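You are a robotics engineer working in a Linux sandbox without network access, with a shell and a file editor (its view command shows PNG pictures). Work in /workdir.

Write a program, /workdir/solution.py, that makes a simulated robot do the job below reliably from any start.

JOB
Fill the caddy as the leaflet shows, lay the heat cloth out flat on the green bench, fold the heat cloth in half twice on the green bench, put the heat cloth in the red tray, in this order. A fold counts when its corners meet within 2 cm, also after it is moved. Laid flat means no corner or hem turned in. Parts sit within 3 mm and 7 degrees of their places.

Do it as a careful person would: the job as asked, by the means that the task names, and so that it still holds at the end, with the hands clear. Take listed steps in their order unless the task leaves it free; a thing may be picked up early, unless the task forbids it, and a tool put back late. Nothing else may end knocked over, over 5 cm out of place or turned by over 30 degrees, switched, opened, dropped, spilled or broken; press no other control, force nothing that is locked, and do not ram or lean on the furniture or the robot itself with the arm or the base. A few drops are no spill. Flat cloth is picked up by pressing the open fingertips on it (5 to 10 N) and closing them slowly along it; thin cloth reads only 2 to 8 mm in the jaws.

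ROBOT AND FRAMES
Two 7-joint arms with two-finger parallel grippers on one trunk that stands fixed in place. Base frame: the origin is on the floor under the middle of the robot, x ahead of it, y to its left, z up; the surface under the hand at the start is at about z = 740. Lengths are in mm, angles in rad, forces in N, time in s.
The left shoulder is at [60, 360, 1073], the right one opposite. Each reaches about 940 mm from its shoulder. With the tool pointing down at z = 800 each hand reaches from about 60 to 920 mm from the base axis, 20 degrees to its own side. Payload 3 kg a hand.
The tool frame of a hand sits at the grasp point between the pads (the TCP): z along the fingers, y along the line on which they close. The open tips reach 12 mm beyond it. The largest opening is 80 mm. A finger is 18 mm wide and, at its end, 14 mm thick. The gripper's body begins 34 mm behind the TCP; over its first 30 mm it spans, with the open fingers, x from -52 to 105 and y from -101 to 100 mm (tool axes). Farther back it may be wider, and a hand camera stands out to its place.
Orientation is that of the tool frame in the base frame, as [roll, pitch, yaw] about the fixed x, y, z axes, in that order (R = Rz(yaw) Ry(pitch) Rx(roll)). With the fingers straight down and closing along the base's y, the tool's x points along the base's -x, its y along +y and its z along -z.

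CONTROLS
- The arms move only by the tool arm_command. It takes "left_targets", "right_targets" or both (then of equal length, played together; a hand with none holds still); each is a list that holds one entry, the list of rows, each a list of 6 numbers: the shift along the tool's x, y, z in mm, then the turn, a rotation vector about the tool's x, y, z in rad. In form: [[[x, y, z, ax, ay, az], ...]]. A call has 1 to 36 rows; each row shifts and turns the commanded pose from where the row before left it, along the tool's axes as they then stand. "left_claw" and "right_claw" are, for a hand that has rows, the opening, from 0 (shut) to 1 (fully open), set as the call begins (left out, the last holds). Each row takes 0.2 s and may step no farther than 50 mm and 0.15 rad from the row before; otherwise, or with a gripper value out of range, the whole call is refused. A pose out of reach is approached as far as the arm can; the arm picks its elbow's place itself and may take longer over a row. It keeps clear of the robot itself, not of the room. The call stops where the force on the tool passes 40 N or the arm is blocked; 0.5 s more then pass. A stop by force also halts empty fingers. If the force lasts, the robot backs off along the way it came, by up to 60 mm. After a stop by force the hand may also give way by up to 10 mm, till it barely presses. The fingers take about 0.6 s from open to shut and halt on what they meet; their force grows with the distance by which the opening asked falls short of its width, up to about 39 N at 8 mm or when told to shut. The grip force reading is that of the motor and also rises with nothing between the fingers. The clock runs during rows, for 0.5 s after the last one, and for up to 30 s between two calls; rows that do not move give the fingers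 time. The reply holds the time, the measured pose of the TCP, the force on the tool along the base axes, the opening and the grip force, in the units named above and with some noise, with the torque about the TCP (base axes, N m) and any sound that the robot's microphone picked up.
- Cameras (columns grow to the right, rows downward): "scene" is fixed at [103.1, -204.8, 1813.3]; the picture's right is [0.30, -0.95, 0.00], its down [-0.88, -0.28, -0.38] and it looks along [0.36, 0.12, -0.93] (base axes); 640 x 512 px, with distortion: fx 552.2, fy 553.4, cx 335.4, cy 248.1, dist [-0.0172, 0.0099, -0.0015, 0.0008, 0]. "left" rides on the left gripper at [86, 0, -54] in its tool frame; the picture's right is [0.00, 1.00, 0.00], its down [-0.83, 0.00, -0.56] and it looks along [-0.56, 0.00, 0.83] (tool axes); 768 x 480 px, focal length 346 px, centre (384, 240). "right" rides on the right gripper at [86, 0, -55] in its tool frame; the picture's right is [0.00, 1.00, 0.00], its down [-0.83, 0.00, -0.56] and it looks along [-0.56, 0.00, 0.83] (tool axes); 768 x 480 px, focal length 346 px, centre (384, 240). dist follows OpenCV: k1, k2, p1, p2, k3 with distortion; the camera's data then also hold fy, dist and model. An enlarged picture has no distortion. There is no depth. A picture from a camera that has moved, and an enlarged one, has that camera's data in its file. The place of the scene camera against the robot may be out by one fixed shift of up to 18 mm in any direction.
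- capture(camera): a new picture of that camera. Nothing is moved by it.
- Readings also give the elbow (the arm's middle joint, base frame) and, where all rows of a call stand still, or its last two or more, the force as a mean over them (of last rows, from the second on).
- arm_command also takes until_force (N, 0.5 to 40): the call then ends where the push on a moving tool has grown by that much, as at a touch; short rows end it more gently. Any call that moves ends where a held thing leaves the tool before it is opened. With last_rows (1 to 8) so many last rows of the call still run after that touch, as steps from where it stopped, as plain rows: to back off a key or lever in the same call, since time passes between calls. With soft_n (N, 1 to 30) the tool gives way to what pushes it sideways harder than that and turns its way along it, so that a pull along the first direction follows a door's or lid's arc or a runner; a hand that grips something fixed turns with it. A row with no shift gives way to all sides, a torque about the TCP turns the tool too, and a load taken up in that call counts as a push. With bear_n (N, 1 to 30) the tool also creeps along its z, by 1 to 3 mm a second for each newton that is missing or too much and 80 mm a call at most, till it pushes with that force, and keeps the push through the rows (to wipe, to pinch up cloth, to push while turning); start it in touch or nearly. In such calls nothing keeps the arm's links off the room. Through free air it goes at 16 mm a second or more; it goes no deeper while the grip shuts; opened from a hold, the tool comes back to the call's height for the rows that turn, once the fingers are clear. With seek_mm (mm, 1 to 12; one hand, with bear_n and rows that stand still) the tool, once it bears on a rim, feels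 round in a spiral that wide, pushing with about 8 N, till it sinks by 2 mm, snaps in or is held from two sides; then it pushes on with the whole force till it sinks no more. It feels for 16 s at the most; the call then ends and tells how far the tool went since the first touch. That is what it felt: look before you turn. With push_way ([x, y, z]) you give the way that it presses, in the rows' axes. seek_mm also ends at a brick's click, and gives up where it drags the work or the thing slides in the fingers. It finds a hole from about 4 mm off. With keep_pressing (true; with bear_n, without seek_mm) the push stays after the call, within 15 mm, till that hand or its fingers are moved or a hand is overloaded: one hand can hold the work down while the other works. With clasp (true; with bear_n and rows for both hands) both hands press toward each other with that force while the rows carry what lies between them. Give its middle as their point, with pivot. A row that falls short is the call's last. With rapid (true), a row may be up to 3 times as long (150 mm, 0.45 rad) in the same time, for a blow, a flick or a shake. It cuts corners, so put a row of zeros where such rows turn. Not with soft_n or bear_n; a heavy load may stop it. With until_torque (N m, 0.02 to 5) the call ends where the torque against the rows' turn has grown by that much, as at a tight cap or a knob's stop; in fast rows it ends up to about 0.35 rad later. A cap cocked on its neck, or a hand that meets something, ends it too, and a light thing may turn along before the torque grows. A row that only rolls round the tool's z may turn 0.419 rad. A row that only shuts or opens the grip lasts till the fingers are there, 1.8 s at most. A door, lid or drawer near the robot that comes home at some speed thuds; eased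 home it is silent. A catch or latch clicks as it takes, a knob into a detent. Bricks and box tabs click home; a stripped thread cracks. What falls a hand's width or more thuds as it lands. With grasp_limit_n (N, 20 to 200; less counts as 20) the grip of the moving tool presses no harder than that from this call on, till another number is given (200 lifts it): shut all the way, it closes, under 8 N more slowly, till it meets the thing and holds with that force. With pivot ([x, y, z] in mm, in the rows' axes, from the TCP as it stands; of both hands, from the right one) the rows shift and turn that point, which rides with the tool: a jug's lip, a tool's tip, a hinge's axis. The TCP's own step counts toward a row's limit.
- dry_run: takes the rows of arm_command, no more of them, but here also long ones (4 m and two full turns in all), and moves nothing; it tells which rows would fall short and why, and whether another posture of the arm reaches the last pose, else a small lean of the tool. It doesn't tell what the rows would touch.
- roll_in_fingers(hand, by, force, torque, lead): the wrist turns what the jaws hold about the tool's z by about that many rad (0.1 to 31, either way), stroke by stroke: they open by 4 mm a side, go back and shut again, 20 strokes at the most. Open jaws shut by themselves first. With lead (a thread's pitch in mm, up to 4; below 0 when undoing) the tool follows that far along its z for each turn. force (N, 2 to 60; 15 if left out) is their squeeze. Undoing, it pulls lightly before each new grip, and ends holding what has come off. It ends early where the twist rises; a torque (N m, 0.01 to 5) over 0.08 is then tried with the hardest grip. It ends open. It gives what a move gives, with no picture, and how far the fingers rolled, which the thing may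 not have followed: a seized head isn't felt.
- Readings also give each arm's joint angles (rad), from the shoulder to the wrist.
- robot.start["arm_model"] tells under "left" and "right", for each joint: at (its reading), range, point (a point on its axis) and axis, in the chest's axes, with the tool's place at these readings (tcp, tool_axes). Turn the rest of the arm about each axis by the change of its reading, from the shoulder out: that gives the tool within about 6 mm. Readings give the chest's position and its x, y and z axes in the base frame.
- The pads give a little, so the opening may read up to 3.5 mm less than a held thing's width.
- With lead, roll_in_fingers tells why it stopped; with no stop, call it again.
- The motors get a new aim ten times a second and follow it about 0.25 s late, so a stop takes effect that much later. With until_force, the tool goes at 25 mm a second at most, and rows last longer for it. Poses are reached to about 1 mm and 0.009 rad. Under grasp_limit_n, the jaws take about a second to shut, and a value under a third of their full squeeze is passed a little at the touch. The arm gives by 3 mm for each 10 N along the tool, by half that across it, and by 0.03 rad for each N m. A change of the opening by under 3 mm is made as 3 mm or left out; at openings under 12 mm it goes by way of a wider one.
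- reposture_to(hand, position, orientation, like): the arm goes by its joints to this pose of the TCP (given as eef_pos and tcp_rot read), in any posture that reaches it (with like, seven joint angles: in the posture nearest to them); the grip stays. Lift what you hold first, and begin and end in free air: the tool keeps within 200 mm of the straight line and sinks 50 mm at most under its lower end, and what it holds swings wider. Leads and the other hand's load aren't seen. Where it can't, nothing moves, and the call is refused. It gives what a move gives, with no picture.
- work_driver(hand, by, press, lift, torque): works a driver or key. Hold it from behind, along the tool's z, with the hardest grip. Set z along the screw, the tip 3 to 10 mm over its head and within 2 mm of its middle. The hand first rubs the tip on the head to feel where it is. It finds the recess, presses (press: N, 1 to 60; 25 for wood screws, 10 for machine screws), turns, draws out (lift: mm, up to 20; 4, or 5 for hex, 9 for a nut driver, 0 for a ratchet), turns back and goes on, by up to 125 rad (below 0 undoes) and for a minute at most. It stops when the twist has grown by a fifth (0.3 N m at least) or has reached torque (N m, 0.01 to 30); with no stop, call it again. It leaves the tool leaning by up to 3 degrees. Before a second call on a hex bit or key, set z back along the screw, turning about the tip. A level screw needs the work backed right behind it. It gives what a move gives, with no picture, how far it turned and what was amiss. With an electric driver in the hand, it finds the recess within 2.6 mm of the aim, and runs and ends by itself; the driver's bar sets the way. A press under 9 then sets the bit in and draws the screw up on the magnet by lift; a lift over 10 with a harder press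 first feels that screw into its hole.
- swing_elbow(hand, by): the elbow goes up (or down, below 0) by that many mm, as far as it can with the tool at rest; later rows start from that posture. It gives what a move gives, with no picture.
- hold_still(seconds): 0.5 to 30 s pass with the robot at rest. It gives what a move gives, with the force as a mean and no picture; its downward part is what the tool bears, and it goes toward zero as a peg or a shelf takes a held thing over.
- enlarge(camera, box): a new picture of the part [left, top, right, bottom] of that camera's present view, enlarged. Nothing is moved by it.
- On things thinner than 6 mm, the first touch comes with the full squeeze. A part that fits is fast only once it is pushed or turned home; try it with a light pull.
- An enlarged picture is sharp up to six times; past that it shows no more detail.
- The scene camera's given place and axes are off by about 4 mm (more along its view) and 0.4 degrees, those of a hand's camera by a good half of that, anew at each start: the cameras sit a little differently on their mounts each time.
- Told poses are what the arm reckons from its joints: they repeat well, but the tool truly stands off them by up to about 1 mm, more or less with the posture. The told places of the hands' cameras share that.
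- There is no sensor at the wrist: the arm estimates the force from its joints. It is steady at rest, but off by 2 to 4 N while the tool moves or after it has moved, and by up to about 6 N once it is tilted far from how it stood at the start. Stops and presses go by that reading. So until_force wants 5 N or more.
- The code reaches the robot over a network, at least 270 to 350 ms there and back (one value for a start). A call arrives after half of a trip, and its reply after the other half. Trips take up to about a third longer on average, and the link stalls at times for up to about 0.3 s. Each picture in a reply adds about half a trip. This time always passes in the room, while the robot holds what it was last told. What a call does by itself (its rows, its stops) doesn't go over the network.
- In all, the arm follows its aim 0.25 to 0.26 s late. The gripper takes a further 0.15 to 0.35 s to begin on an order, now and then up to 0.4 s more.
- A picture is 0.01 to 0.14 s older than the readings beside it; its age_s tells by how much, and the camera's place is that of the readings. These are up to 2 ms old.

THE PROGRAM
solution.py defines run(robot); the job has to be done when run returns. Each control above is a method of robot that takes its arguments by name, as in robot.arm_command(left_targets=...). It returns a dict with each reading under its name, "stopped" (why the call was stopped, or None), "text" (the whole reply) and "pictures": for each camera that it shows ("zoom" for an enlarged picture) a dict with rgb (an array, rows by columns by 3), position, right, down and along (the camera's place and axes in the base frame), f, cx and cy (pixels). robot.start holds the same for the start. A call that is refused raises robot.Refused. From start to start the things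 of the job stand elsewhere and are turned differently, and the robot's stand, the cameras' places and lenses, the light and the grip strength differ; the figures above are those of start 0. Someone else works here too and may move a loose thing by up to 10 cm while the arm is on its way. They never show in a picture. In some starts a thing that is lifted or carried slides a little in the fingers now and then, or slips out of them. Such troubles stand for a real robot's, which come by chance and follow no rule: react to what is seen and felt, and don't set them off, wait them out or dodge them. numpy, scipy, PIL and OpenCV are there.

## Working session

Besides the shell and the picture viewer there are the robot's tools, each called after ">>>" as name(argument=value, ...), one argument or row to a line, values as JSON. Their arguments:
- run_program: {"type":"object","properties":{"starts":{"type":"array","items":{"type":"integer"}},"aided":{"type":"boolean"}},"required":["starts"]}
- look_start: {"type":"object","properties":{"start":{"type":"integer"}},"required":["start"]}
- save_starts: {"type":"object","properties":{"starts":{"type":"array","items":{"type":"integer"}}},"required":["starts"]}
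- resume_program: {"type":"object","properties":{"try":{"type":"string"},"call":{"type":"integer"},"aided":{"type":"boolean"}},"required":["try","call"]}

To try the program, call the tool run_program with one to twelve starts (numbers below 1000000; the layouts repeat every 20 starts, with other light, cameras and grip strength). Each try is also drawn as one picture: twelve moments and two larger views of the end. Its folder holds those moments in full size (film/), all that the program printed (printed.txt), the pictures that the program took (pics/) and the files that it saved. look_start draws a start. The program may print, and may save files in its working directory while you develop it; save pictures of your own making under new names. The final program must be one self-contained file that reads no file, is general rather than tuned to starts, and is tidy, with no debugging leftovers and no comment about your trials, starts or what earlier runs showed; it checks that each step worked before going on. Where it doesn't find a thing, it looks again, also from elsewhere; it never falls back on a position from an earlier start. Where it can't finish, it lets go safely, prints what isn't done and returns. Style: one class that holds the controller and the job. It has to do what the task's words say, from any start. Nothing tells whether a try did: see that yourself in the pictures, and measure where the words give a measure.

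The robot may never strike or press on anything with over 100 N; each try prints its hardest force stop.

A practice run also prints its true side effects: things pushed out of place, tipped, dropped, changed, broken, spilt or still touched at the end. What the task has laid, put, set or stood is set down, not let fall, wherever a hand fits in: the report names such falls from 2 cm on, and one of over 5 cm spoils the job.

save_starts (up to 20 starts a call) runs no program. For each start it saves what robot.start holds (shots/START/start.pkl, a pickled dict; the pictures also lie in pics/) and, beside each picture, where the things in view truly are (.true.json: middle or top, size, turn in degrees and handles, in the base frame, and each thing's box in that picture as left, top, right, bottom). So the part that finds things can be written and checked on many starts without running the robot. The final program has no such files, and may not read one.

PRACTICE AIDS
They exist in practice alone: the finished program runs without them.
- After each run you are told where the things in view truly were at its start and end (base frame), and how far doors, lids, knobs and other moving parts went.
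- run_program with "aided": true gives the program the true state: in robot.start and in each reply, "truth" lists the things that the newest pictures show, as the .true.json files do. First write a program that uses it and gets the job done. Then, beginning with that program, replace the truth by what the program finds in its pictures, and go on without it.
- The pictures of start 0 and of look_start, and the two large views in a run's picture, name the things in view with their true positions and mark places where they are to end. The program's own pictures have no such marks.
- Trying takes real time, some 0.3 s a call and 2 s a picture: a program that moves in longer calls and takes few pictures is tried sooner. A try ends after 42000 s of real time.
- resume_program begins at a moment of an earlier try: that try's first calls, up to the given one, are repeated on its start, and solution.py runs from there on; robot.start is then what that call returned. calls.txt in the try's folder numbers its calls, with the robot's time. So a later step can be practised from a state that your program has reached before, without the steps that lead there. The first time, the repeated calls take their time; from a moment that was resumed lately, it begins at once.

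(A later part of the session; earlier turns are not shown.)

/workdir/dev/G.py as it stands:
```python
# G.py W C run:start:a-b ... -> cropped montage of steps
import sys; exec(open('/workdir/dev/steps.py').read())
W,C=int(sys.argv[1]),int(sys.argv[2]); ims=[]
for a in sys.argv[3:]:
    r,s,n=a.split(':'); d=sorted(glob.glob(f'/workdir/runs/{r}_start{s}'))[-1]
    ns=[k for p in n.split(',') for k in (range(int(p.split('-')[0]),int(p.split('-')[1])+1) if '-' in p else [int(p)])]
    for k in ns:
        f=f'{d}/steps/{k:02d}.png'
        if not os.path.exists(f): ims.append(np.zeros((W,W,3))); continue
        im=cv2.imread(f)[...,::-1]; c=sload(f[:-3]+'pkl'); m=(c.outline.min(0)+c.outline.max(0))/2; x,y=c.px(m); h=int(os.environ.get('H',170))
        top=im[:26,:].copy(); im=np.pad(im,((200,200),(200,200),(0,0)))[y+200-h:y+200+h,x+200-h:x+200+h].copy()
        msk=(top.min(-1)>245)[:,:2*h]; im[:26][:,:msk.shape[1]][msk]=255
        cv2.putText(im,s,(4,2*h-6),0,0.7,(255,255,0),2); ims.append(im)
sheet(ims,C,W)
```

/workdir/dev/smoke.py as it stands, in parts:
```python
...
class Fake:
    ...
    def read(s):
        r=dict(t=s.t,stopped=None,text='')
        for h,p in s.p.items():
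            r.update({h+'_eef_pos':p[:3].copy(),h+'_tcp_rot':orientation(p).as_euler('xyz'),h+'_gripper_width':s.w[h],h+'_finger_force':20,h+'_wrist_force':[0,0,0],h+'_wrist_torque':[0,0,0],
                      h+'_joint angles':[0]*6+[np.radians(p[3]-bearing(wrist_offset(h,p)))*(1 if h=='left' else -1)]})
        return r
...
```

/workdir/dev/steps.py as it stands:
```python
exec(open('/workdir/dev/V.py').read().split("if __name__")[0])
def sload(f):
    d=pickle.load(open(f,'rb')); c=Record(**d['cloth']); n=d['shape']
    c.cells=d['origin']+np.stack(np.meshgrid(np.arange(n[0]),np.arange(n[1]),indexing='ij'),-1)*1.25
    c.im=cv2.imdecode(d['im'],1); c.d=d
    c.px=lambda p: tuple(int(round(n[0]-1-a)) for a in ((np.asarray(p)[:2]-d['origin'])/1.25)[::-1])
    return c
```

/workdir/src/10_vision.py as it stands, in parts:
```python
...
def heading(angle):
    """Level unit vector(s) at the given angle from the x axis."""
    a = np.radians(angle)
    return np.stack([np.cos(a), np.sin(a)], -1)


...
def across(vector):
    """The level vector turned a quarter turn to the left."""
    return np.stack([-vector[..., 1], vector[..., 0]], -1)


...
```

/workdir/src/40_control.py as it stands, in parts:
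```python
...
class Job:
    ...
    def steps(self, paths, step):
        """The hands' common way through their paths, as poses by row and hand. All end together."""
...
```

```bash
cd /workdir; cat runs/089_start137/log.txt | cut -c1-200; for s in 133 134 135 136 138 139 140 141 142 143 144; do echo "== $s"; grep "LONGPRESS\|FOLDED\|quartered\|UNFINISHED\|Error\|ALL DONE\|CADDY DONE" runs/089_start$s/log.txt | cut -c1-250; done
```

```text
[132] UNFINISHED the caddy was not found
[132] end
== 133
[248] CADDY DONE
[1159] LONGPRESS 13.0 ([[638, -283, 741], [549, -97, 743], [297, -263, 741], [468, -469, 741]], [206, 252, 268, 302, 342, 381])
[1338] UNFINISHED dev time limit
== 134
[300] CADDY DONE
[686] LONGPRESS 16.0 ([[664, 90, 743], [648, -244, 741], [320, -217, 755], [348, 102, 757]], [317, 320, 329, 334, 458, 461])
[757] LONGPRESS 8.0 ([[664, 90, 743], [648, -244, 741], [317, -219, 748], [348, 102, 757]], [317, 323, 332, 334, 458, 465])
[1021] FOLDED 330.0 [164.98 175.88 337.74 355.55] [ 2.48  9.84 19.86 21.47] [11.0, 7.0, 3.0, 6.0] ('', [29, 40])
[1288] UNFINISHED dev time limit
== 135
[338] CADDY DONE
[674] FOLDED 330.0 [167.44 167.86 335.67 339.75] [4.   5.81 2.35 3.98] [4.0, 5.0, 7.0, 12.0] ('', [10, 10])
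[730] quartered ([[0, 0, 0], [12, 5, 5], [-15, 4, 1], [-10, 1, 0]], [27])
[769] FOLDED 165.0 [165.22 166.66 182.25 182.55] [ 9.21  1.64  3.24 17.24] [17.0, 15.0, 14.0, 5.0] ([[0, 0, 0], [12, 5, 5], [-15, 4, 1], [-10, 1, 0]], [27])
[769] FOLDED 165.0 [165.22 166.66 182.25 182.55] [ 9.21  1.64  3.24 17.24] [17.0, 15.0, 14.0, 5.0] ([[0, 0, 0], [12, 5, 5], [-15, 4, 1], [-10, 1, 0]], [27])
[1320] UNFINISHED dev time limit
== 136
[348] CADDY DONE
[828] FOLDED 330.0 [165.35 167.56 332.03 337.79] [1.75 2.   1.85 2.32] [8.0, 7.0, 6.0, 5.0] ('', [3, 5])
[890] quartered ([[0, 0, 0], [-5, -2, 3], [-17, -1, 5], [-16, -12, 1]], [20])
[930] FOLDED 165.0 [157.85 167.19 174.93 183.88] [ 5.42  5.6   3.42 12.05] [19.0, 23.0, 19.0, 9.0] ([[0, 0, 0], [-5, -2, 3], [-17, -1, 5], [-16, -12, 1]], [20])
[980] FOLDED 165.0 [165.02 167.96 174.08 189.54] [ 2.94  3.33  4.14 17.58] [11.0, 15.0, 19.0, 5.0] ([[0, 0, 0], [-4, -2, 5], [-21, -7, 6], [-15, -13, 1]], [23])
[1324] UNFINISHED dev time limit
== 138
[358] CADDY DONE
[796] FOLDED 330.0 [160.74 188.52 330.7  366.14] [ 2.06  7.44 10.75 33.39] [12.0, 10.0, 6.0, 6.0] ('', [28, 47])
[1141] FOLDED 330.0 [164.59 169.56 330.28 341.36] [11.49  2.03  9.18  4.71] [5.0, 10.0, 5.0, 2.0] ('', [13, 47])
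[1191] quartered ([[0, 0, 15], [10, -19, 0], [-7, -5, 0], [-11, -29, 2]], [34])
[1231] FOLDED 165.0 [160.38 167.82 176.71 178.57] [4.43 4.52 4.78 9.44] [6.5, 17.0, 9.0, 15.0] ([[0, 0, 15], [10, -19, 0], [-7, -5, 0], [-11, -29, 2]], [34])
[1284] FOLDED 165.0 [167.54 170.03 176.17 176.26] [6.85 4.52 5.26 9.37] [23.0, 13.0, 9.0, 15.0] ([[0, 0, 17], [6, -17, 0], [-11, -2, 0], [-15, -25, 2]], [33])
[1340] FOLDED 165.0 [163.92 168.25 170.19 177.99] [ 1.07 13.32  6.08  2.38] [17.0, 21.0, 12.0, 12.0] ([[0, 0, 12], [0, -9, 4], [-1, 4, 6], [-22, -7, 7]], [24])
[1340] ALL DONE
== 139
[371] CADDY DONE
[1241] LONGPRESS 10.0 ([[701, 175, 741], [727, -152, 751], [396, -182, 745], [381, 147, 750]], [321, 328, 329, 332, 457, 470])
[1312] LONGPRESS 9.0 ([[705, 176, 741], [725, -152, 752], [394, -180, 745], [373, 155, 749]], [329, 332, 333, 336, 467, 473])
[1320] UNFINISHED dev time limit
== 140
[244] CADDY DONE
[536] LONGPRESS 11.0 ([[280, -39, 741], [428, -340, 752], [709, -216, 742], [582, 90, 741]], [307, 328, 331, 336, 457, 464])
[731] LONGPRESS 10.0 ([[280, -39, 741], [427, -341, 751], [720, -207, 741], [587, 92, 741]], [322, 327, 334, 336, 462, 471])
[862] FOLDED 330.0 [162.44 173.61 334.04 339.29] [ 4.31  4.11 29.32  4.38] [5.0, 7.0, 35.0, 10.0] ('', [8, 23])
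[1285] UNFINISHED dev time limit
== 141
[258] CADDY DONE
[596] FOLDED 330.0 [177.05 180.65 339.26 350.4 ] [ 6.62  4.49  6.34 17.89] [9.0, 7.0, 3.0, 3.0] ('', [35, 51])
[1016] FOLDED 330.0 [167.81 169.69 333.11 339.41] [3.9  6.38 3.04 0.72] [11.0, 5.0, 5.0, 10.0] ('', [4, 5])
[1290] UNFINISHED dev time limit
== 142
[245] CADDY DONE
[588] FOLDED 330.0 [168.55 170.07 334.62 337.31] [1.1  2.24 3.35 3.35] [10.0, 6.0, 6.0, 3.0] ('', [6, 7])
[638] quartered ([[0, 0, 0], [4, -7, 0], [21, -7, 0], [13, 1, 7]], [22])
[648] FOLDED 165.0 [163.54 165.68 176.7  179.62] [7.38 2.39 5.17 8.5 ] [23.0, 15.0, 19.0, 6.0] ([[0, 0, 0], [4, -7, 0], [21, -7, 0], [13, 1, 7]], [22])
[701] FOLDED 165.0 [167.31 170.7  174.67 186.52] [ 8.46  4.03  5.14 10.72] [25.0, 11.0, 11.0, 4.0] ([[0, 0, 1], [2, -6, 0], [19, -6, 0], [19, -1, 7]], [20])
[764] FOLDED 165.0 [166.38 168.45 174.02 182.17] [ 2.93 12.09  7.01  0.4 ] [19.0, 25.0, 12.0, 19.0] ([[0, 0, 5], [-2, -5, 4], [5, -18, 4], [2, -14, 12]], [19])
[764] ALL DONE
== 143
[300] CADDY DONE
[958] LONGPRESS 9.0 ([[390, -184, 750], [396, 143, 751], [728, 145, 741], [708, -169, 759]], [315, 318, 327, 332, 441, 472])
[1029] LONGPRESS 17.0 ([[392, -186, 751], [399, 144, 751], [731, 139, 741], [720, -190, 758]], [328, 330, 330, 332, 463, 470])
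[1316] FOLDED 330.0 [167.69 169.02 334.25 339.11] [4.27 2.56 1.08 5.86] [12.0, 8.0, 11.0, 12.0] ('', [12, 13])
[1367] quartered ([[0, 0, 0], [-23, 29, 15], [-18, 37, 2], [-16, 36, 1]], [41])
[1385] FOLDED 165.0 [167.58 168.62 170.37 185.52] [10.08  5.61  2.88  5.27] [17.0, 19.0, 10.0, 10.0] ([[0, 0, 0], [-23, 29, 15], [-18, 37, 2], [-16, 36, 1]], [41])
[1435] FOLDED 165.0 [169.03 169.5  176.81 191.46] [11.38  8.72  6.85  5.86] [9.0, 12.5, 19.0, 5.5] ([[0, 0, 0], [-31, 14, 15], [-18, 35, 3], [-17, 34, 1]], [39])
[1500] UNFINISHED dev time limit
== 144
[263] CADDY DONE
[832] FOLDED 330.0 [167.21 167.66 333.82 339.5 ] [3.93 2.76 0.82 5.17] [5.0, 6.0, 3.0, 9.0] ('', [5, 5])
[886] quartered ([[0, 0, 0], [14, 23, 2], [-9, 23, 4], [-8, 20, 0]], [27])
[924] FOLDED 165.0 [165.57 167.17 175.67 182.49] [ 8.7   3.63  6.32 15.63] [31.0, 13.0, 9.0, 6.0] ([[0, 0, 0], [14, 23, 2], [-9, 23, 4], [-8, 20, 0]], [27])
[977] FOLDED 165.0 [168.43 170.86 175.02 182.36] [13.8   4.59  5.66 15.07] [31.0, 9.0, 4.0, 6.0] ([[0, 0, 0], [19, 20, 2], [-5, 21, 4], [-6, 19, 0]], [28])
[1035] FOLDED 165.0 [168.83 170.03 172.82 184.52] [ 2.75 13.87  8.7   2.06] [17.0, 29.0, 14.0, 31.0] ([[0, 0, 6], [-1, -2, 10], [-5, 19, 12], [-5, 19, 6]], [22])
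[1035] ALL DONE
```

```bash
cd /workdir && H=190 python dev/G.py 200 10 089:133:1-20 089:134:1-20 089:135:1-20
```

```text
(no output)
```

View /workdir/v/m.png

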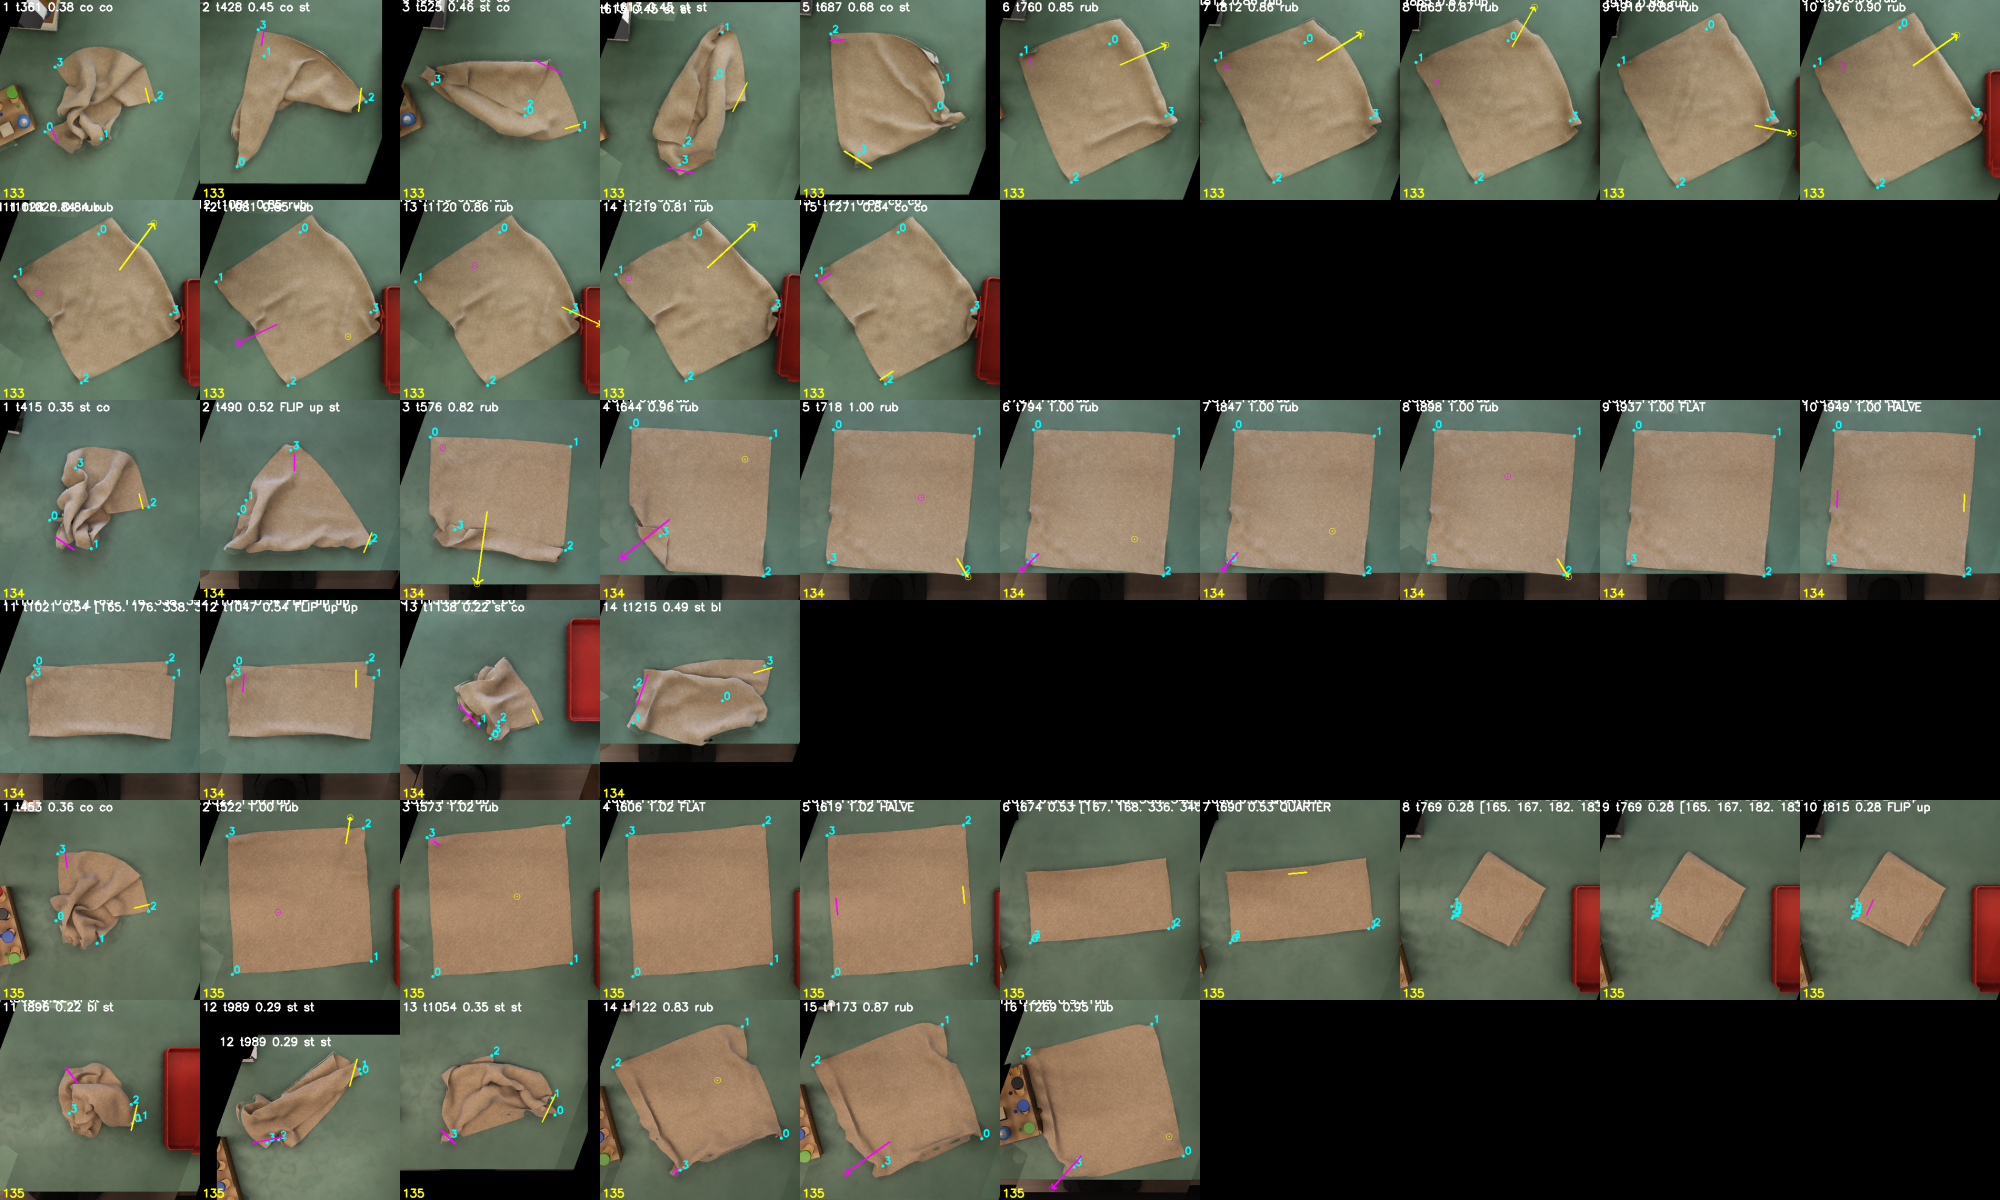

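```bash
cd /workdir && H=190 python dev/G.py 200 10 089:136:1-15 089:138:1-20 089:139:1-15 089:140:1-20 && cp v/m.png v/a.png && H=190 python dev/G.py 200 10 089:141:1-20 089:142:1-10 089:143:1-20 089:144:1-15
```

```text
(no output)
```

View /workdir/v/a.png

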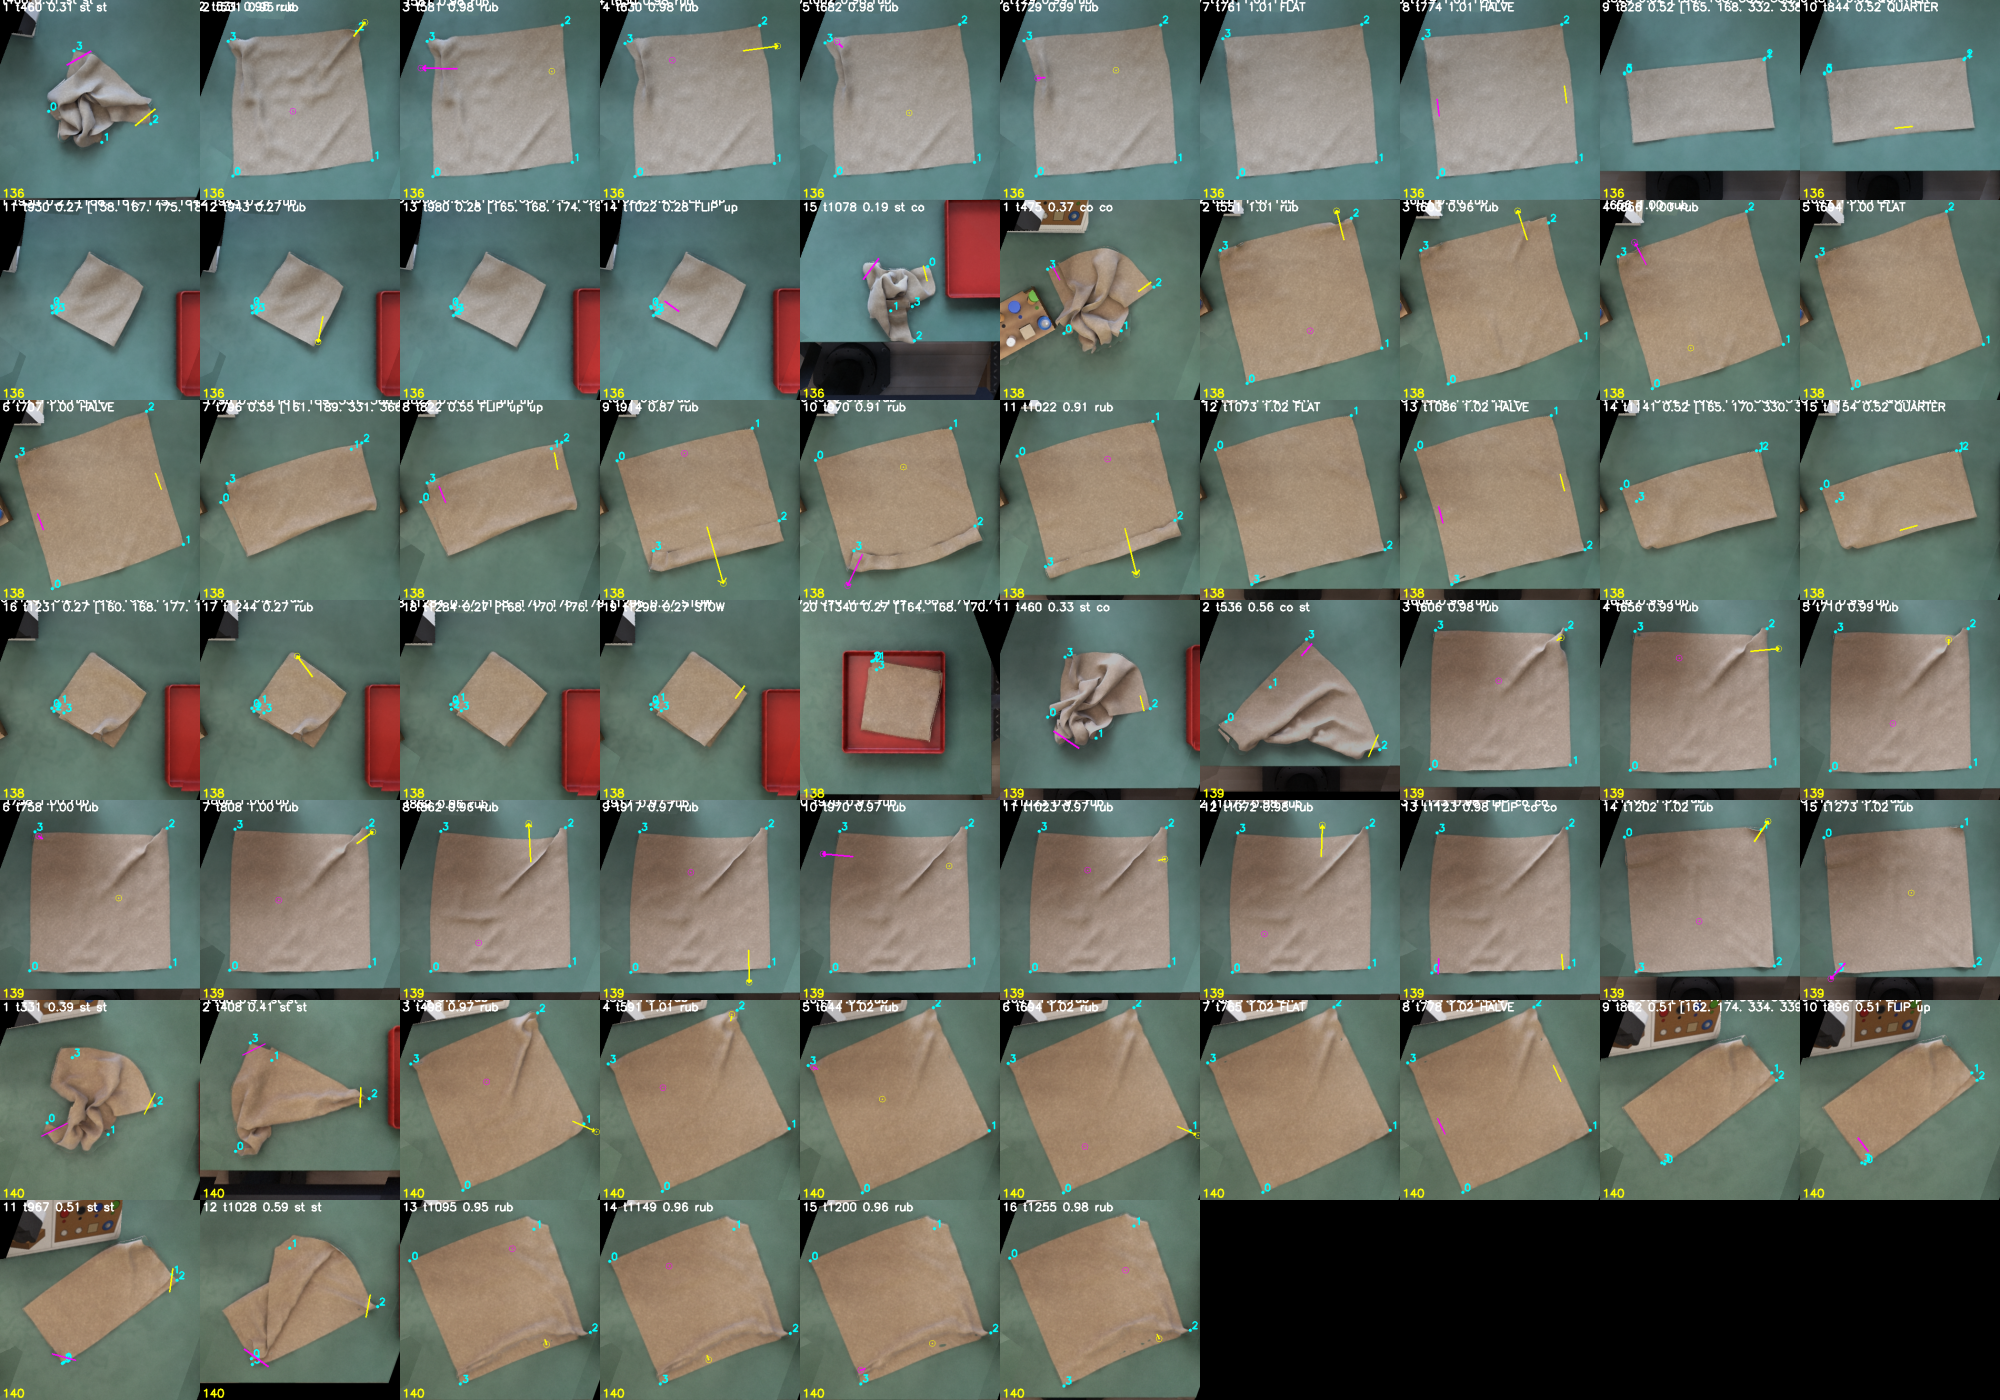

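View /workdir/v/m.png

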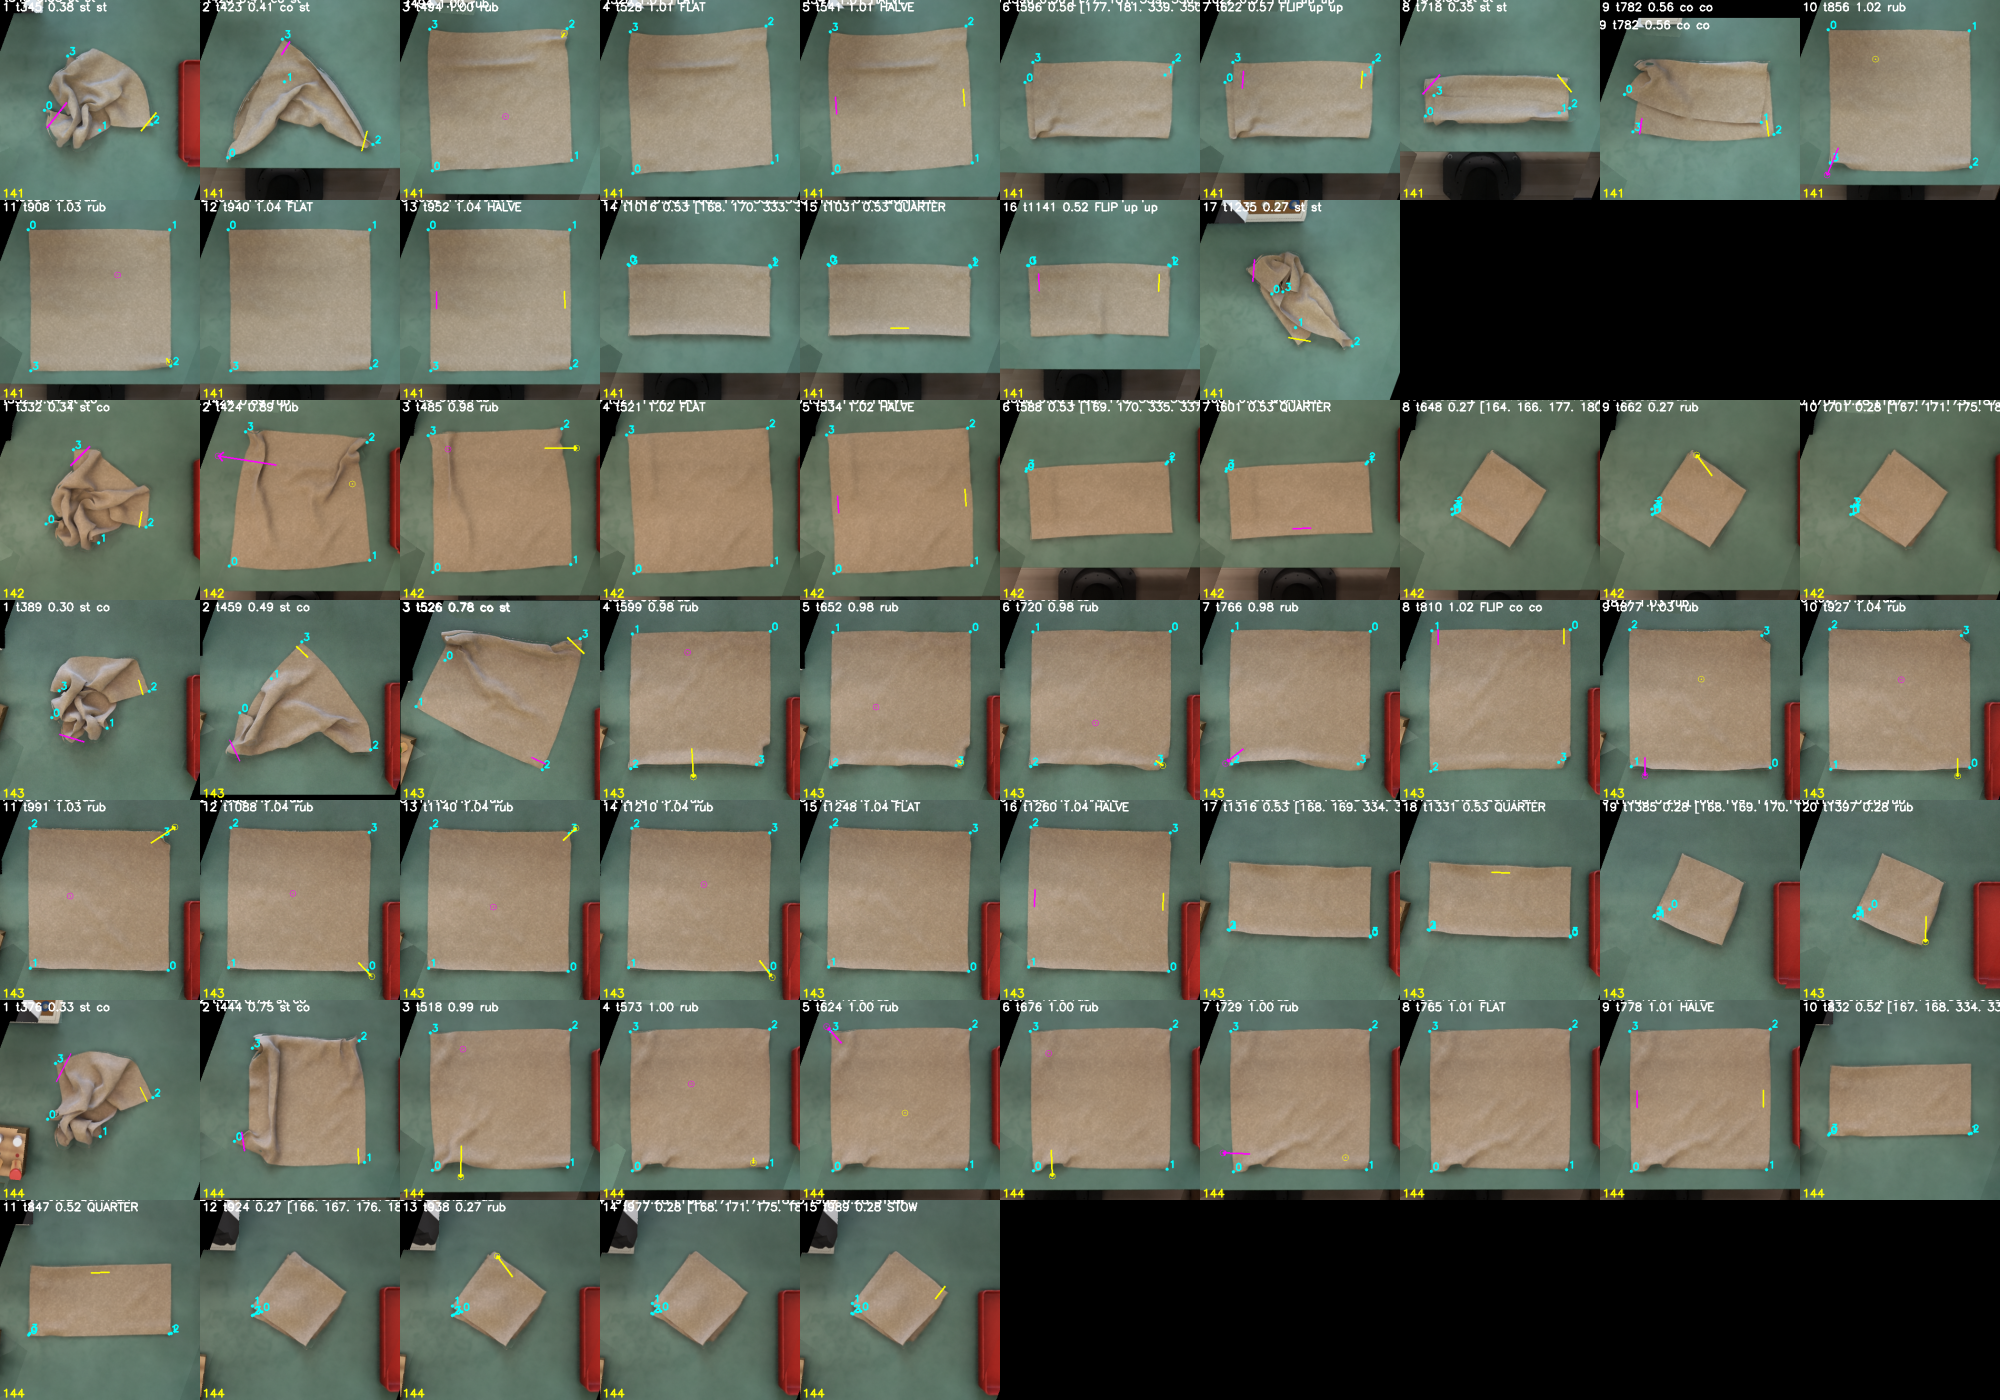

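```bash
cd /workdir && cat > dev/H.py <<'E'
# H.py GLOB: corner offsets (lateral toward crease 2, radial, z) through the quarter fold
import sys,re; exec(open('/workdir/dev/steps.py').read())
for d in sorted(glob.glob('/workdir/runs/'+sys.argv[1])):
    L=open(d+'/log.txt').read().split('\n')
    for f in sorted(glob.glob(d+'/steps/*.pkl')):
        c=sload(f); p=c.d['plan']; T=c.d['truth']
        if not T or p is None or not hasattr(p,'twist'): continue
        C=np.array(T['own_corners']); n=int(f[-6:-4])
        pi=list(p.pinches.values())[0]; u=heading(pi.along); v=-across(u)*np.sign(p.twist)
        R=np.c_[(C[:,:2]-pi.place)@u+19,(C[:,:2]-pi.place)@v,C[:,2]-741]
        b=np.flatnonzero(R[:,1]>0); t=np.flatnonzero(R[:,1]<0)
        if len(b)!=2: continue
        ib=b[R[b,2].argmin()]; it=[k for k in t if (k-ib)%2][0]
        if R[ib,2]+R[it,2]>R[:,2].sum()/2: ib=b[b!=ib][0]; it=t[t!=it][0]
        order=[b[b!=ib][0],ib,it,t[t!=it][0]]
        print(d.split('/')[-1],n,'OB IB IT OT =',list(map(int,order)),'half',R[order].round().astype(int).tolist())
        i=[k for k,l in enumerate(L) if f'] STEP {n} ' in l][0]; a=heading(p.place[2]); lat=across(a)*np.sign(p.twist)
        for l in L[i+1:]:
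            if 'ATTEMPT' in l: break
            m=re.search(r'\] (folding|quartered|rubbed|drawn).*\((\[\[0, 0.*\]\]), \[(\d+)\]',l)
            if m and m[1]!='drawn':
                X=np.array(eval(m[2]),float)[order]; X[:,:2]-=X[:,:2].mean(0); print('   ',m[1][:4],'lat',(X[:,:2]@lat).round().astype(int),'rad',(X[:,:2]@a).round().astype(int),'z',X[:,2].astype(int),m[3])
E
python dev/H.py '08[789]*'
```

```text
087_start116 3 OB IB IT OT = [2, 1, 0, 3] half [[163, 168, 1], [160, 162, 0], [161, -173, 0], [165, -166, 1]]
    fold lat [ 7 -6 -7  6] rad [ 20   6  -8 -18] z [57 57 50 58] 38
    fold lat [11 -4 -8  2] rad [ 15   8  -4 -18] z [23 23 17 24] 34
    fold lat [ 13  -3 -10   1] rad [ 7  4 -7 -5] z [1 0 0 3] 27
    fold lat [11 -5 -9  2] rad [ 6  3 -7 -3] z [1 0 1 4] 24
    quar lat [12 -4 -9  2] rad [ 6  3 -7 -3] z [1 0 1 4] 24
088_start119 7 OB IB IT OT = [3, 0, 1, 2] half [[169, 160, 11], [164, 167, 0], [152, -165, 2], [154, -174, 0]]
088_start119 15 OB IB IT OT = [0, 3, 2, 1] half [[165, 164, 12], [167, 160, 1], [149, -177, 0], [166, -162, 4]]
    fold lat [-33   2  34  -2] rad [-16 -17  21  13] z [64 50 60 65] 76
    fold lat [ 25  -9 -26   9] rad [ 10   9   3 -21] z [30 13 12 26] 54
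    fold lat [ 20 -10 -27  17] rad [ 38  -5 -19 -13] z [0 0 0 1] 73
    fold lat [  9  -8 -22  21] rad [ 36  -7 -21  -9] z [0 2 0 2] 65
    quar lat [ 14 -10 -23  19] rad [ 36  -6 -19 -12] z [0 1 0 2] 67
088_start119 32 OB IB IT OT = [1, 0, 3, 2] half [[164, 168, 12], [158, 169, 9], [165, -168, 0], [169, -167, 0]]
    fold lat [ -7 -15  -1  23] rad [ 15  16  -7 -23] z [56 54 49 57] 55
    fold lat [-2 -8 -3 14] rad [ 17  22  -6 -33] z [21 21 15 24] 59
    fold lat [ -6 -14  -3  24] rad [ 17   4 -11 -10] z [0 0 4 0] 40
    fold lat [ -8 -12  -1  21] rad [ 15   0 -11  -3] z [ 0  0 10  0] 34
    quar lat [ -9 -12  -1  22] rad [ 16   0 -12  -4] z [ 0  0 10  0] 37
088_start120 12 OB IB IT OT = [2, 1, 0, 3] half [[161, 167, 5], [90, 145, 0], [150, -175, 2], [153, -161, 16]]
088_start121 7 OB IB IT OT = [0, 3, 2, 1] half [[165, 169, 4], [165, 162, 0], [157, -176, 0], [163, -165, 1]]
    fold lat [-7 -2 10 -1] rad [-13   0   5   9] z [54 52 50 57] 25
    fold lat [ 7 -1 -9  2] rad [ 18   2 -11  -9] z [22 19 17 24] 33
    fold lat [  9   0 -10   1] rad [12  4 -9 -6] z [0 0 0 2] 28
    fold lat [ 8 -2 -8  3] rad [ 8  0 -6 -2] z [0 0 0 3] 22
    quar lat [ 8 -2 -9  3] rad [ 8  1 -6 -3] z [0 0 0 3] 22
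088_start124 8 OB IB IT OT = [3, 0, 1, 2] half [[158, 156, 0], [163, 177, 0], [173, -159, 0], [125, -180, 2]]
088_start124 26 OB IB IT OT = [1, 2, 3, 0] half [[166, 166, 6], [159, 165, 0], [153, -170, 0], [163, -170, 0]]
088_start126 9 OB IB IT OT = [2, 1, 0, 3] half [[165, 173, 1], [161, 165, 0], [162, -162, 3], [169, -163, 6]]
    fold lat [ 10   5  -6 -10] rad [ 12  11   2 -25] z [54 57 56 58] 42
    fold lat [ 6 -1 -6  1] rad [ 15  12   0 -27] z [19 22 21 24] 43
    fold lat [  7   1 -10   3] rad [ 6  1 -2 -6] z [0 1 5 6] 19
    fold lat [ 5 -1 -9  5] rad [ 4 -1  0 -3] z [0 1 5 7] 15
    quar lat [ 5  0 -9  5] rad [ 4 -1  0 -3] z [0 1 5 7] 16
088_start128 20 OB IB IT OT = [3, 0, 1, 2] half [[161, 167, 16], [162, 170, 0], [145, -150, 0], [163, -164, 2]]
    fold lat [ 13  -3   3 -14] rad [ 16   8  -2 -22] z [58 52 71 64] 47
    fold lat [ -5 -10   3  12] rad [ 21   5   3 -29] z [23 17 37 30] 53
    fold lat [-15  -7   1  21] rad [ 24 -12   6 -18] z [0 3 3 3] 55
    fold lat [-15  -6   0  21] rad [ 19 -13   6 -12] z [0 4 3 6] 48
    quar lat [-16  -5   1  21] rad [ 19 -14   6 -11] z [0 4 3 6] 48
088_start129 24 OB IB IT OT = [0, 3, 2, 1] half [[160, 169, 19], [160, 167, 12], [164, -170, 2], [157, -162, 22]]
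    fold lat [-16  -3   4  14] rad [-16 -11   8  19] z [56 55 51 61] 46
    fold lat [ 17  -4  -4 -10] rad [ 19  11  -8 -22] z [23 21 18 29] 50
    fold lat [18 -1 -9 -7] rad [ 8  0 -8  0] z [ 1  0  7 27] 37
    fold lat [16 -4 -7 -5] rad [ 6 -2 -6  2] z [ 1  0  8 27] 33
    quar lat [15 -3 -7 -5] rad [ 5 -2 -6  3] z [ 1  0  7 27] 33
088_start130 47 OB IB IT OT = [1, 2, 3, 0] half [[163, 166, 10], [160, 167, 4], [159, -170, 2], [164, -169, 11]]
088_start132 10 OB IB IT OT = [2, 1, 0, 3] half [[166, 170, 7], [162, 167, 0], [161, -169, 0], [166, -162, 0]]
    fold lat [ 10   2 -11  -1] rad [ 19  -7   1 -13] z [53 51 52 59] 34
    fold lat [  4   2 -10   5] rad [ 21  -6  -3 -13] z [20 18 18 26] 34
    fold lat [  8   2 -13   3] rad [ 7 -1 -5  0] z [0 1 2 2] 25
    fold lat [  6   0 -11   5] rad [ 4 -3 -3  3] z [0 0 2 3] 18
    quar lat [  5   0 -11   5] rad [ 4 -3 -4  3] z [0 0 2 3] 19
089_start135 7 OB IB IT OT = [0, 3, 2, 1] half [[167, 176, 3], [160, 170, 1], [165, -164, 0], [167, -155, 2]]
    fold lat [  3   6   5 -13] rad [-18  -5   6  18] z [53 53 51 59] 40
    fold lat [ 0 -7 -9 16] rad [ 18   8  -5 -20] z [18 19 17 27] 42
    fold lat [  4  -5 -13  13] rad [ 7  2 -7 -3] z [0 0 1 5] 26
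    fold lat [  2  -8 -11  16] rad [ 4  0 -4  1] z [0 0 1 4] 27
    quar lat [  2  -7 -11  15] rad [ 3  0 -4  2] z [0 0 1 5] 27
089_start136 10 OB IB IT OT = [3, 0, 1, 2] half [[168, 173, 1], [165, 174, 0], [163, -160, 0], [167, -162, 2]]
    fold lat [-4  5  4 -4] rad [-13  -7   3  17] z [54 49 55 53] 30
    fold lat [ 5 -9 -3  8] rad [ 15   8  -3 -20] z [18 15 21 20] 35
    fold lat [ 10 -10  -6   6] rad [12 -1 -2 -9] z [0 0 1 3] 23
    fold lat [  8 -11  -5   7] rad [ 7 -2 -1 -4] z [1 0 4 5] 21
    quar lat [  8 -10  -5   7] rad [ 6 -1 -1 -5] z [1 0 3 5] 20
    rubb lat [  7 -11  -7  11] rad [ 6 -3 -2 -1] z [1 0 5 6] 23
089_start138 15 OB IB IT OT = [1, 2, 3, 0] half [[166, 158, 9], [164, 167, 0], [125, -148, 0], [163, -175, 0]]
    fold lat [  5   2 -10   3] rad [ 22   1  -2 -21] z [59 50 73 50] 44
    fold lat [ 5  0 -9  4] rad [ 20  -1   0 -19] z [25 17 40 17] 40
    fold lat [ 12  -2 -13   3] rad [ 12  -9  13 -15] z [ 0  0  2 12] 34
    fold lat [ 10  -2 -13   5] rad [  8  -9  13 -12] z [ 0  0  2 16] 33
    quar lat [ 10  -3 -13   5] rad [  9  -9  13 -12] z [ 0  0  2 15] 34
    rubb lat [  9  -3 -13   8] rad [  9 -10  11  -9] z [ 0  0  2 17] 33
089_start141 15 OB IB IT OT = [0, 3, 2, 1] half [[170, 171, 1], [167, 168, 0], [165, -168, 0], [169, -165, 0]]
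089_start142 7 OB IB IT OT = [2, 1, 0, 3] half [[169, 164, 0], [163, 161, 0], [164, -172, 0], [170, -171, 1]]
    fold lat [ 8 -4 -8  4] rad [ 14   1  -4 -11] z [51 55 48 51] 25
    fold lat [11 -5 -9  2] rad [ 11   3  -2 -12] z [16 20 13 17] 24
    fold lat [11 -5 -9  3] rad [ 9  4 -6 -6] z [0 0 0 5] 26
    fold lat [10 -6 -9  4] rad [ 6  3 -5 -4] z [0 0 0 7] 22
    quar lat [10 -6 -8  4] rad [ 7  2 -6 -3] z [0 0 0 7] 22
    rubb lat [ 8 -8 -9  9] rad [ 5  1 -6  0] z [0 0 1 7] 20
089_start143 18 OB IB IT OT = [0, 3, 2, 1] half [[166, 171, 13], [164, 170, 0], [162, -167, 0], [163, -164, 12]]
    fold lat [12  0 -4 -8] rad [ 22  -2  -2 -18] z [59 52 51 60] 45
    fold lat [10 -2 -5 -3] rad [ 25  -2  -3 -19] z [24 17 17 25] 46
    fold lat [-2  1 -3  4] rad [ 33  -7 -13 -13] z [ 0  0  1 13] 48
    fold lat [-6 -1 -1  8] rad [ 28 -10 -13  -5] z [ 0  1  2 15] 41
    quar lat [-7 -1  1  8] rad [ 28 -11 -12  -6] z [ 0  1  2 15] 41
    rubb lat [-11  -3  -2  16] rad [ 24 -13 -14   3] z [ 0  1  3 15] 39
089_start144 11 OB IB IT OT = [0, 3, 2, 1] half [[164, 172, 1], [160, 170, 0], [167, -166, 4], [168, -161, 3]]
    fold lat [  3   4   4 -10] rad [-22   2   8  12] z [56 52 52 57] 36
    fold lat [-2 -3 -6 12] rad [ 29  -3  -8 -18] z [25 20 18 25] 49
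    fold lat [ 1 -4 -9 12] rad [ 21  -3  -9 -10] z [0 0 2 0] 33
    fold lat [-4 -6 -7 18] rad [16 -4 -8 -4] z [0 0 4 1] 30
    quar lat [-4 -6 -6 16] rad [16 -5 -8 -2] z [0 0 4 2] 27
    rubb lat [-6 -7 -5 18] rad [14 -6 -8  0] z [0 0 4 2] 28
```

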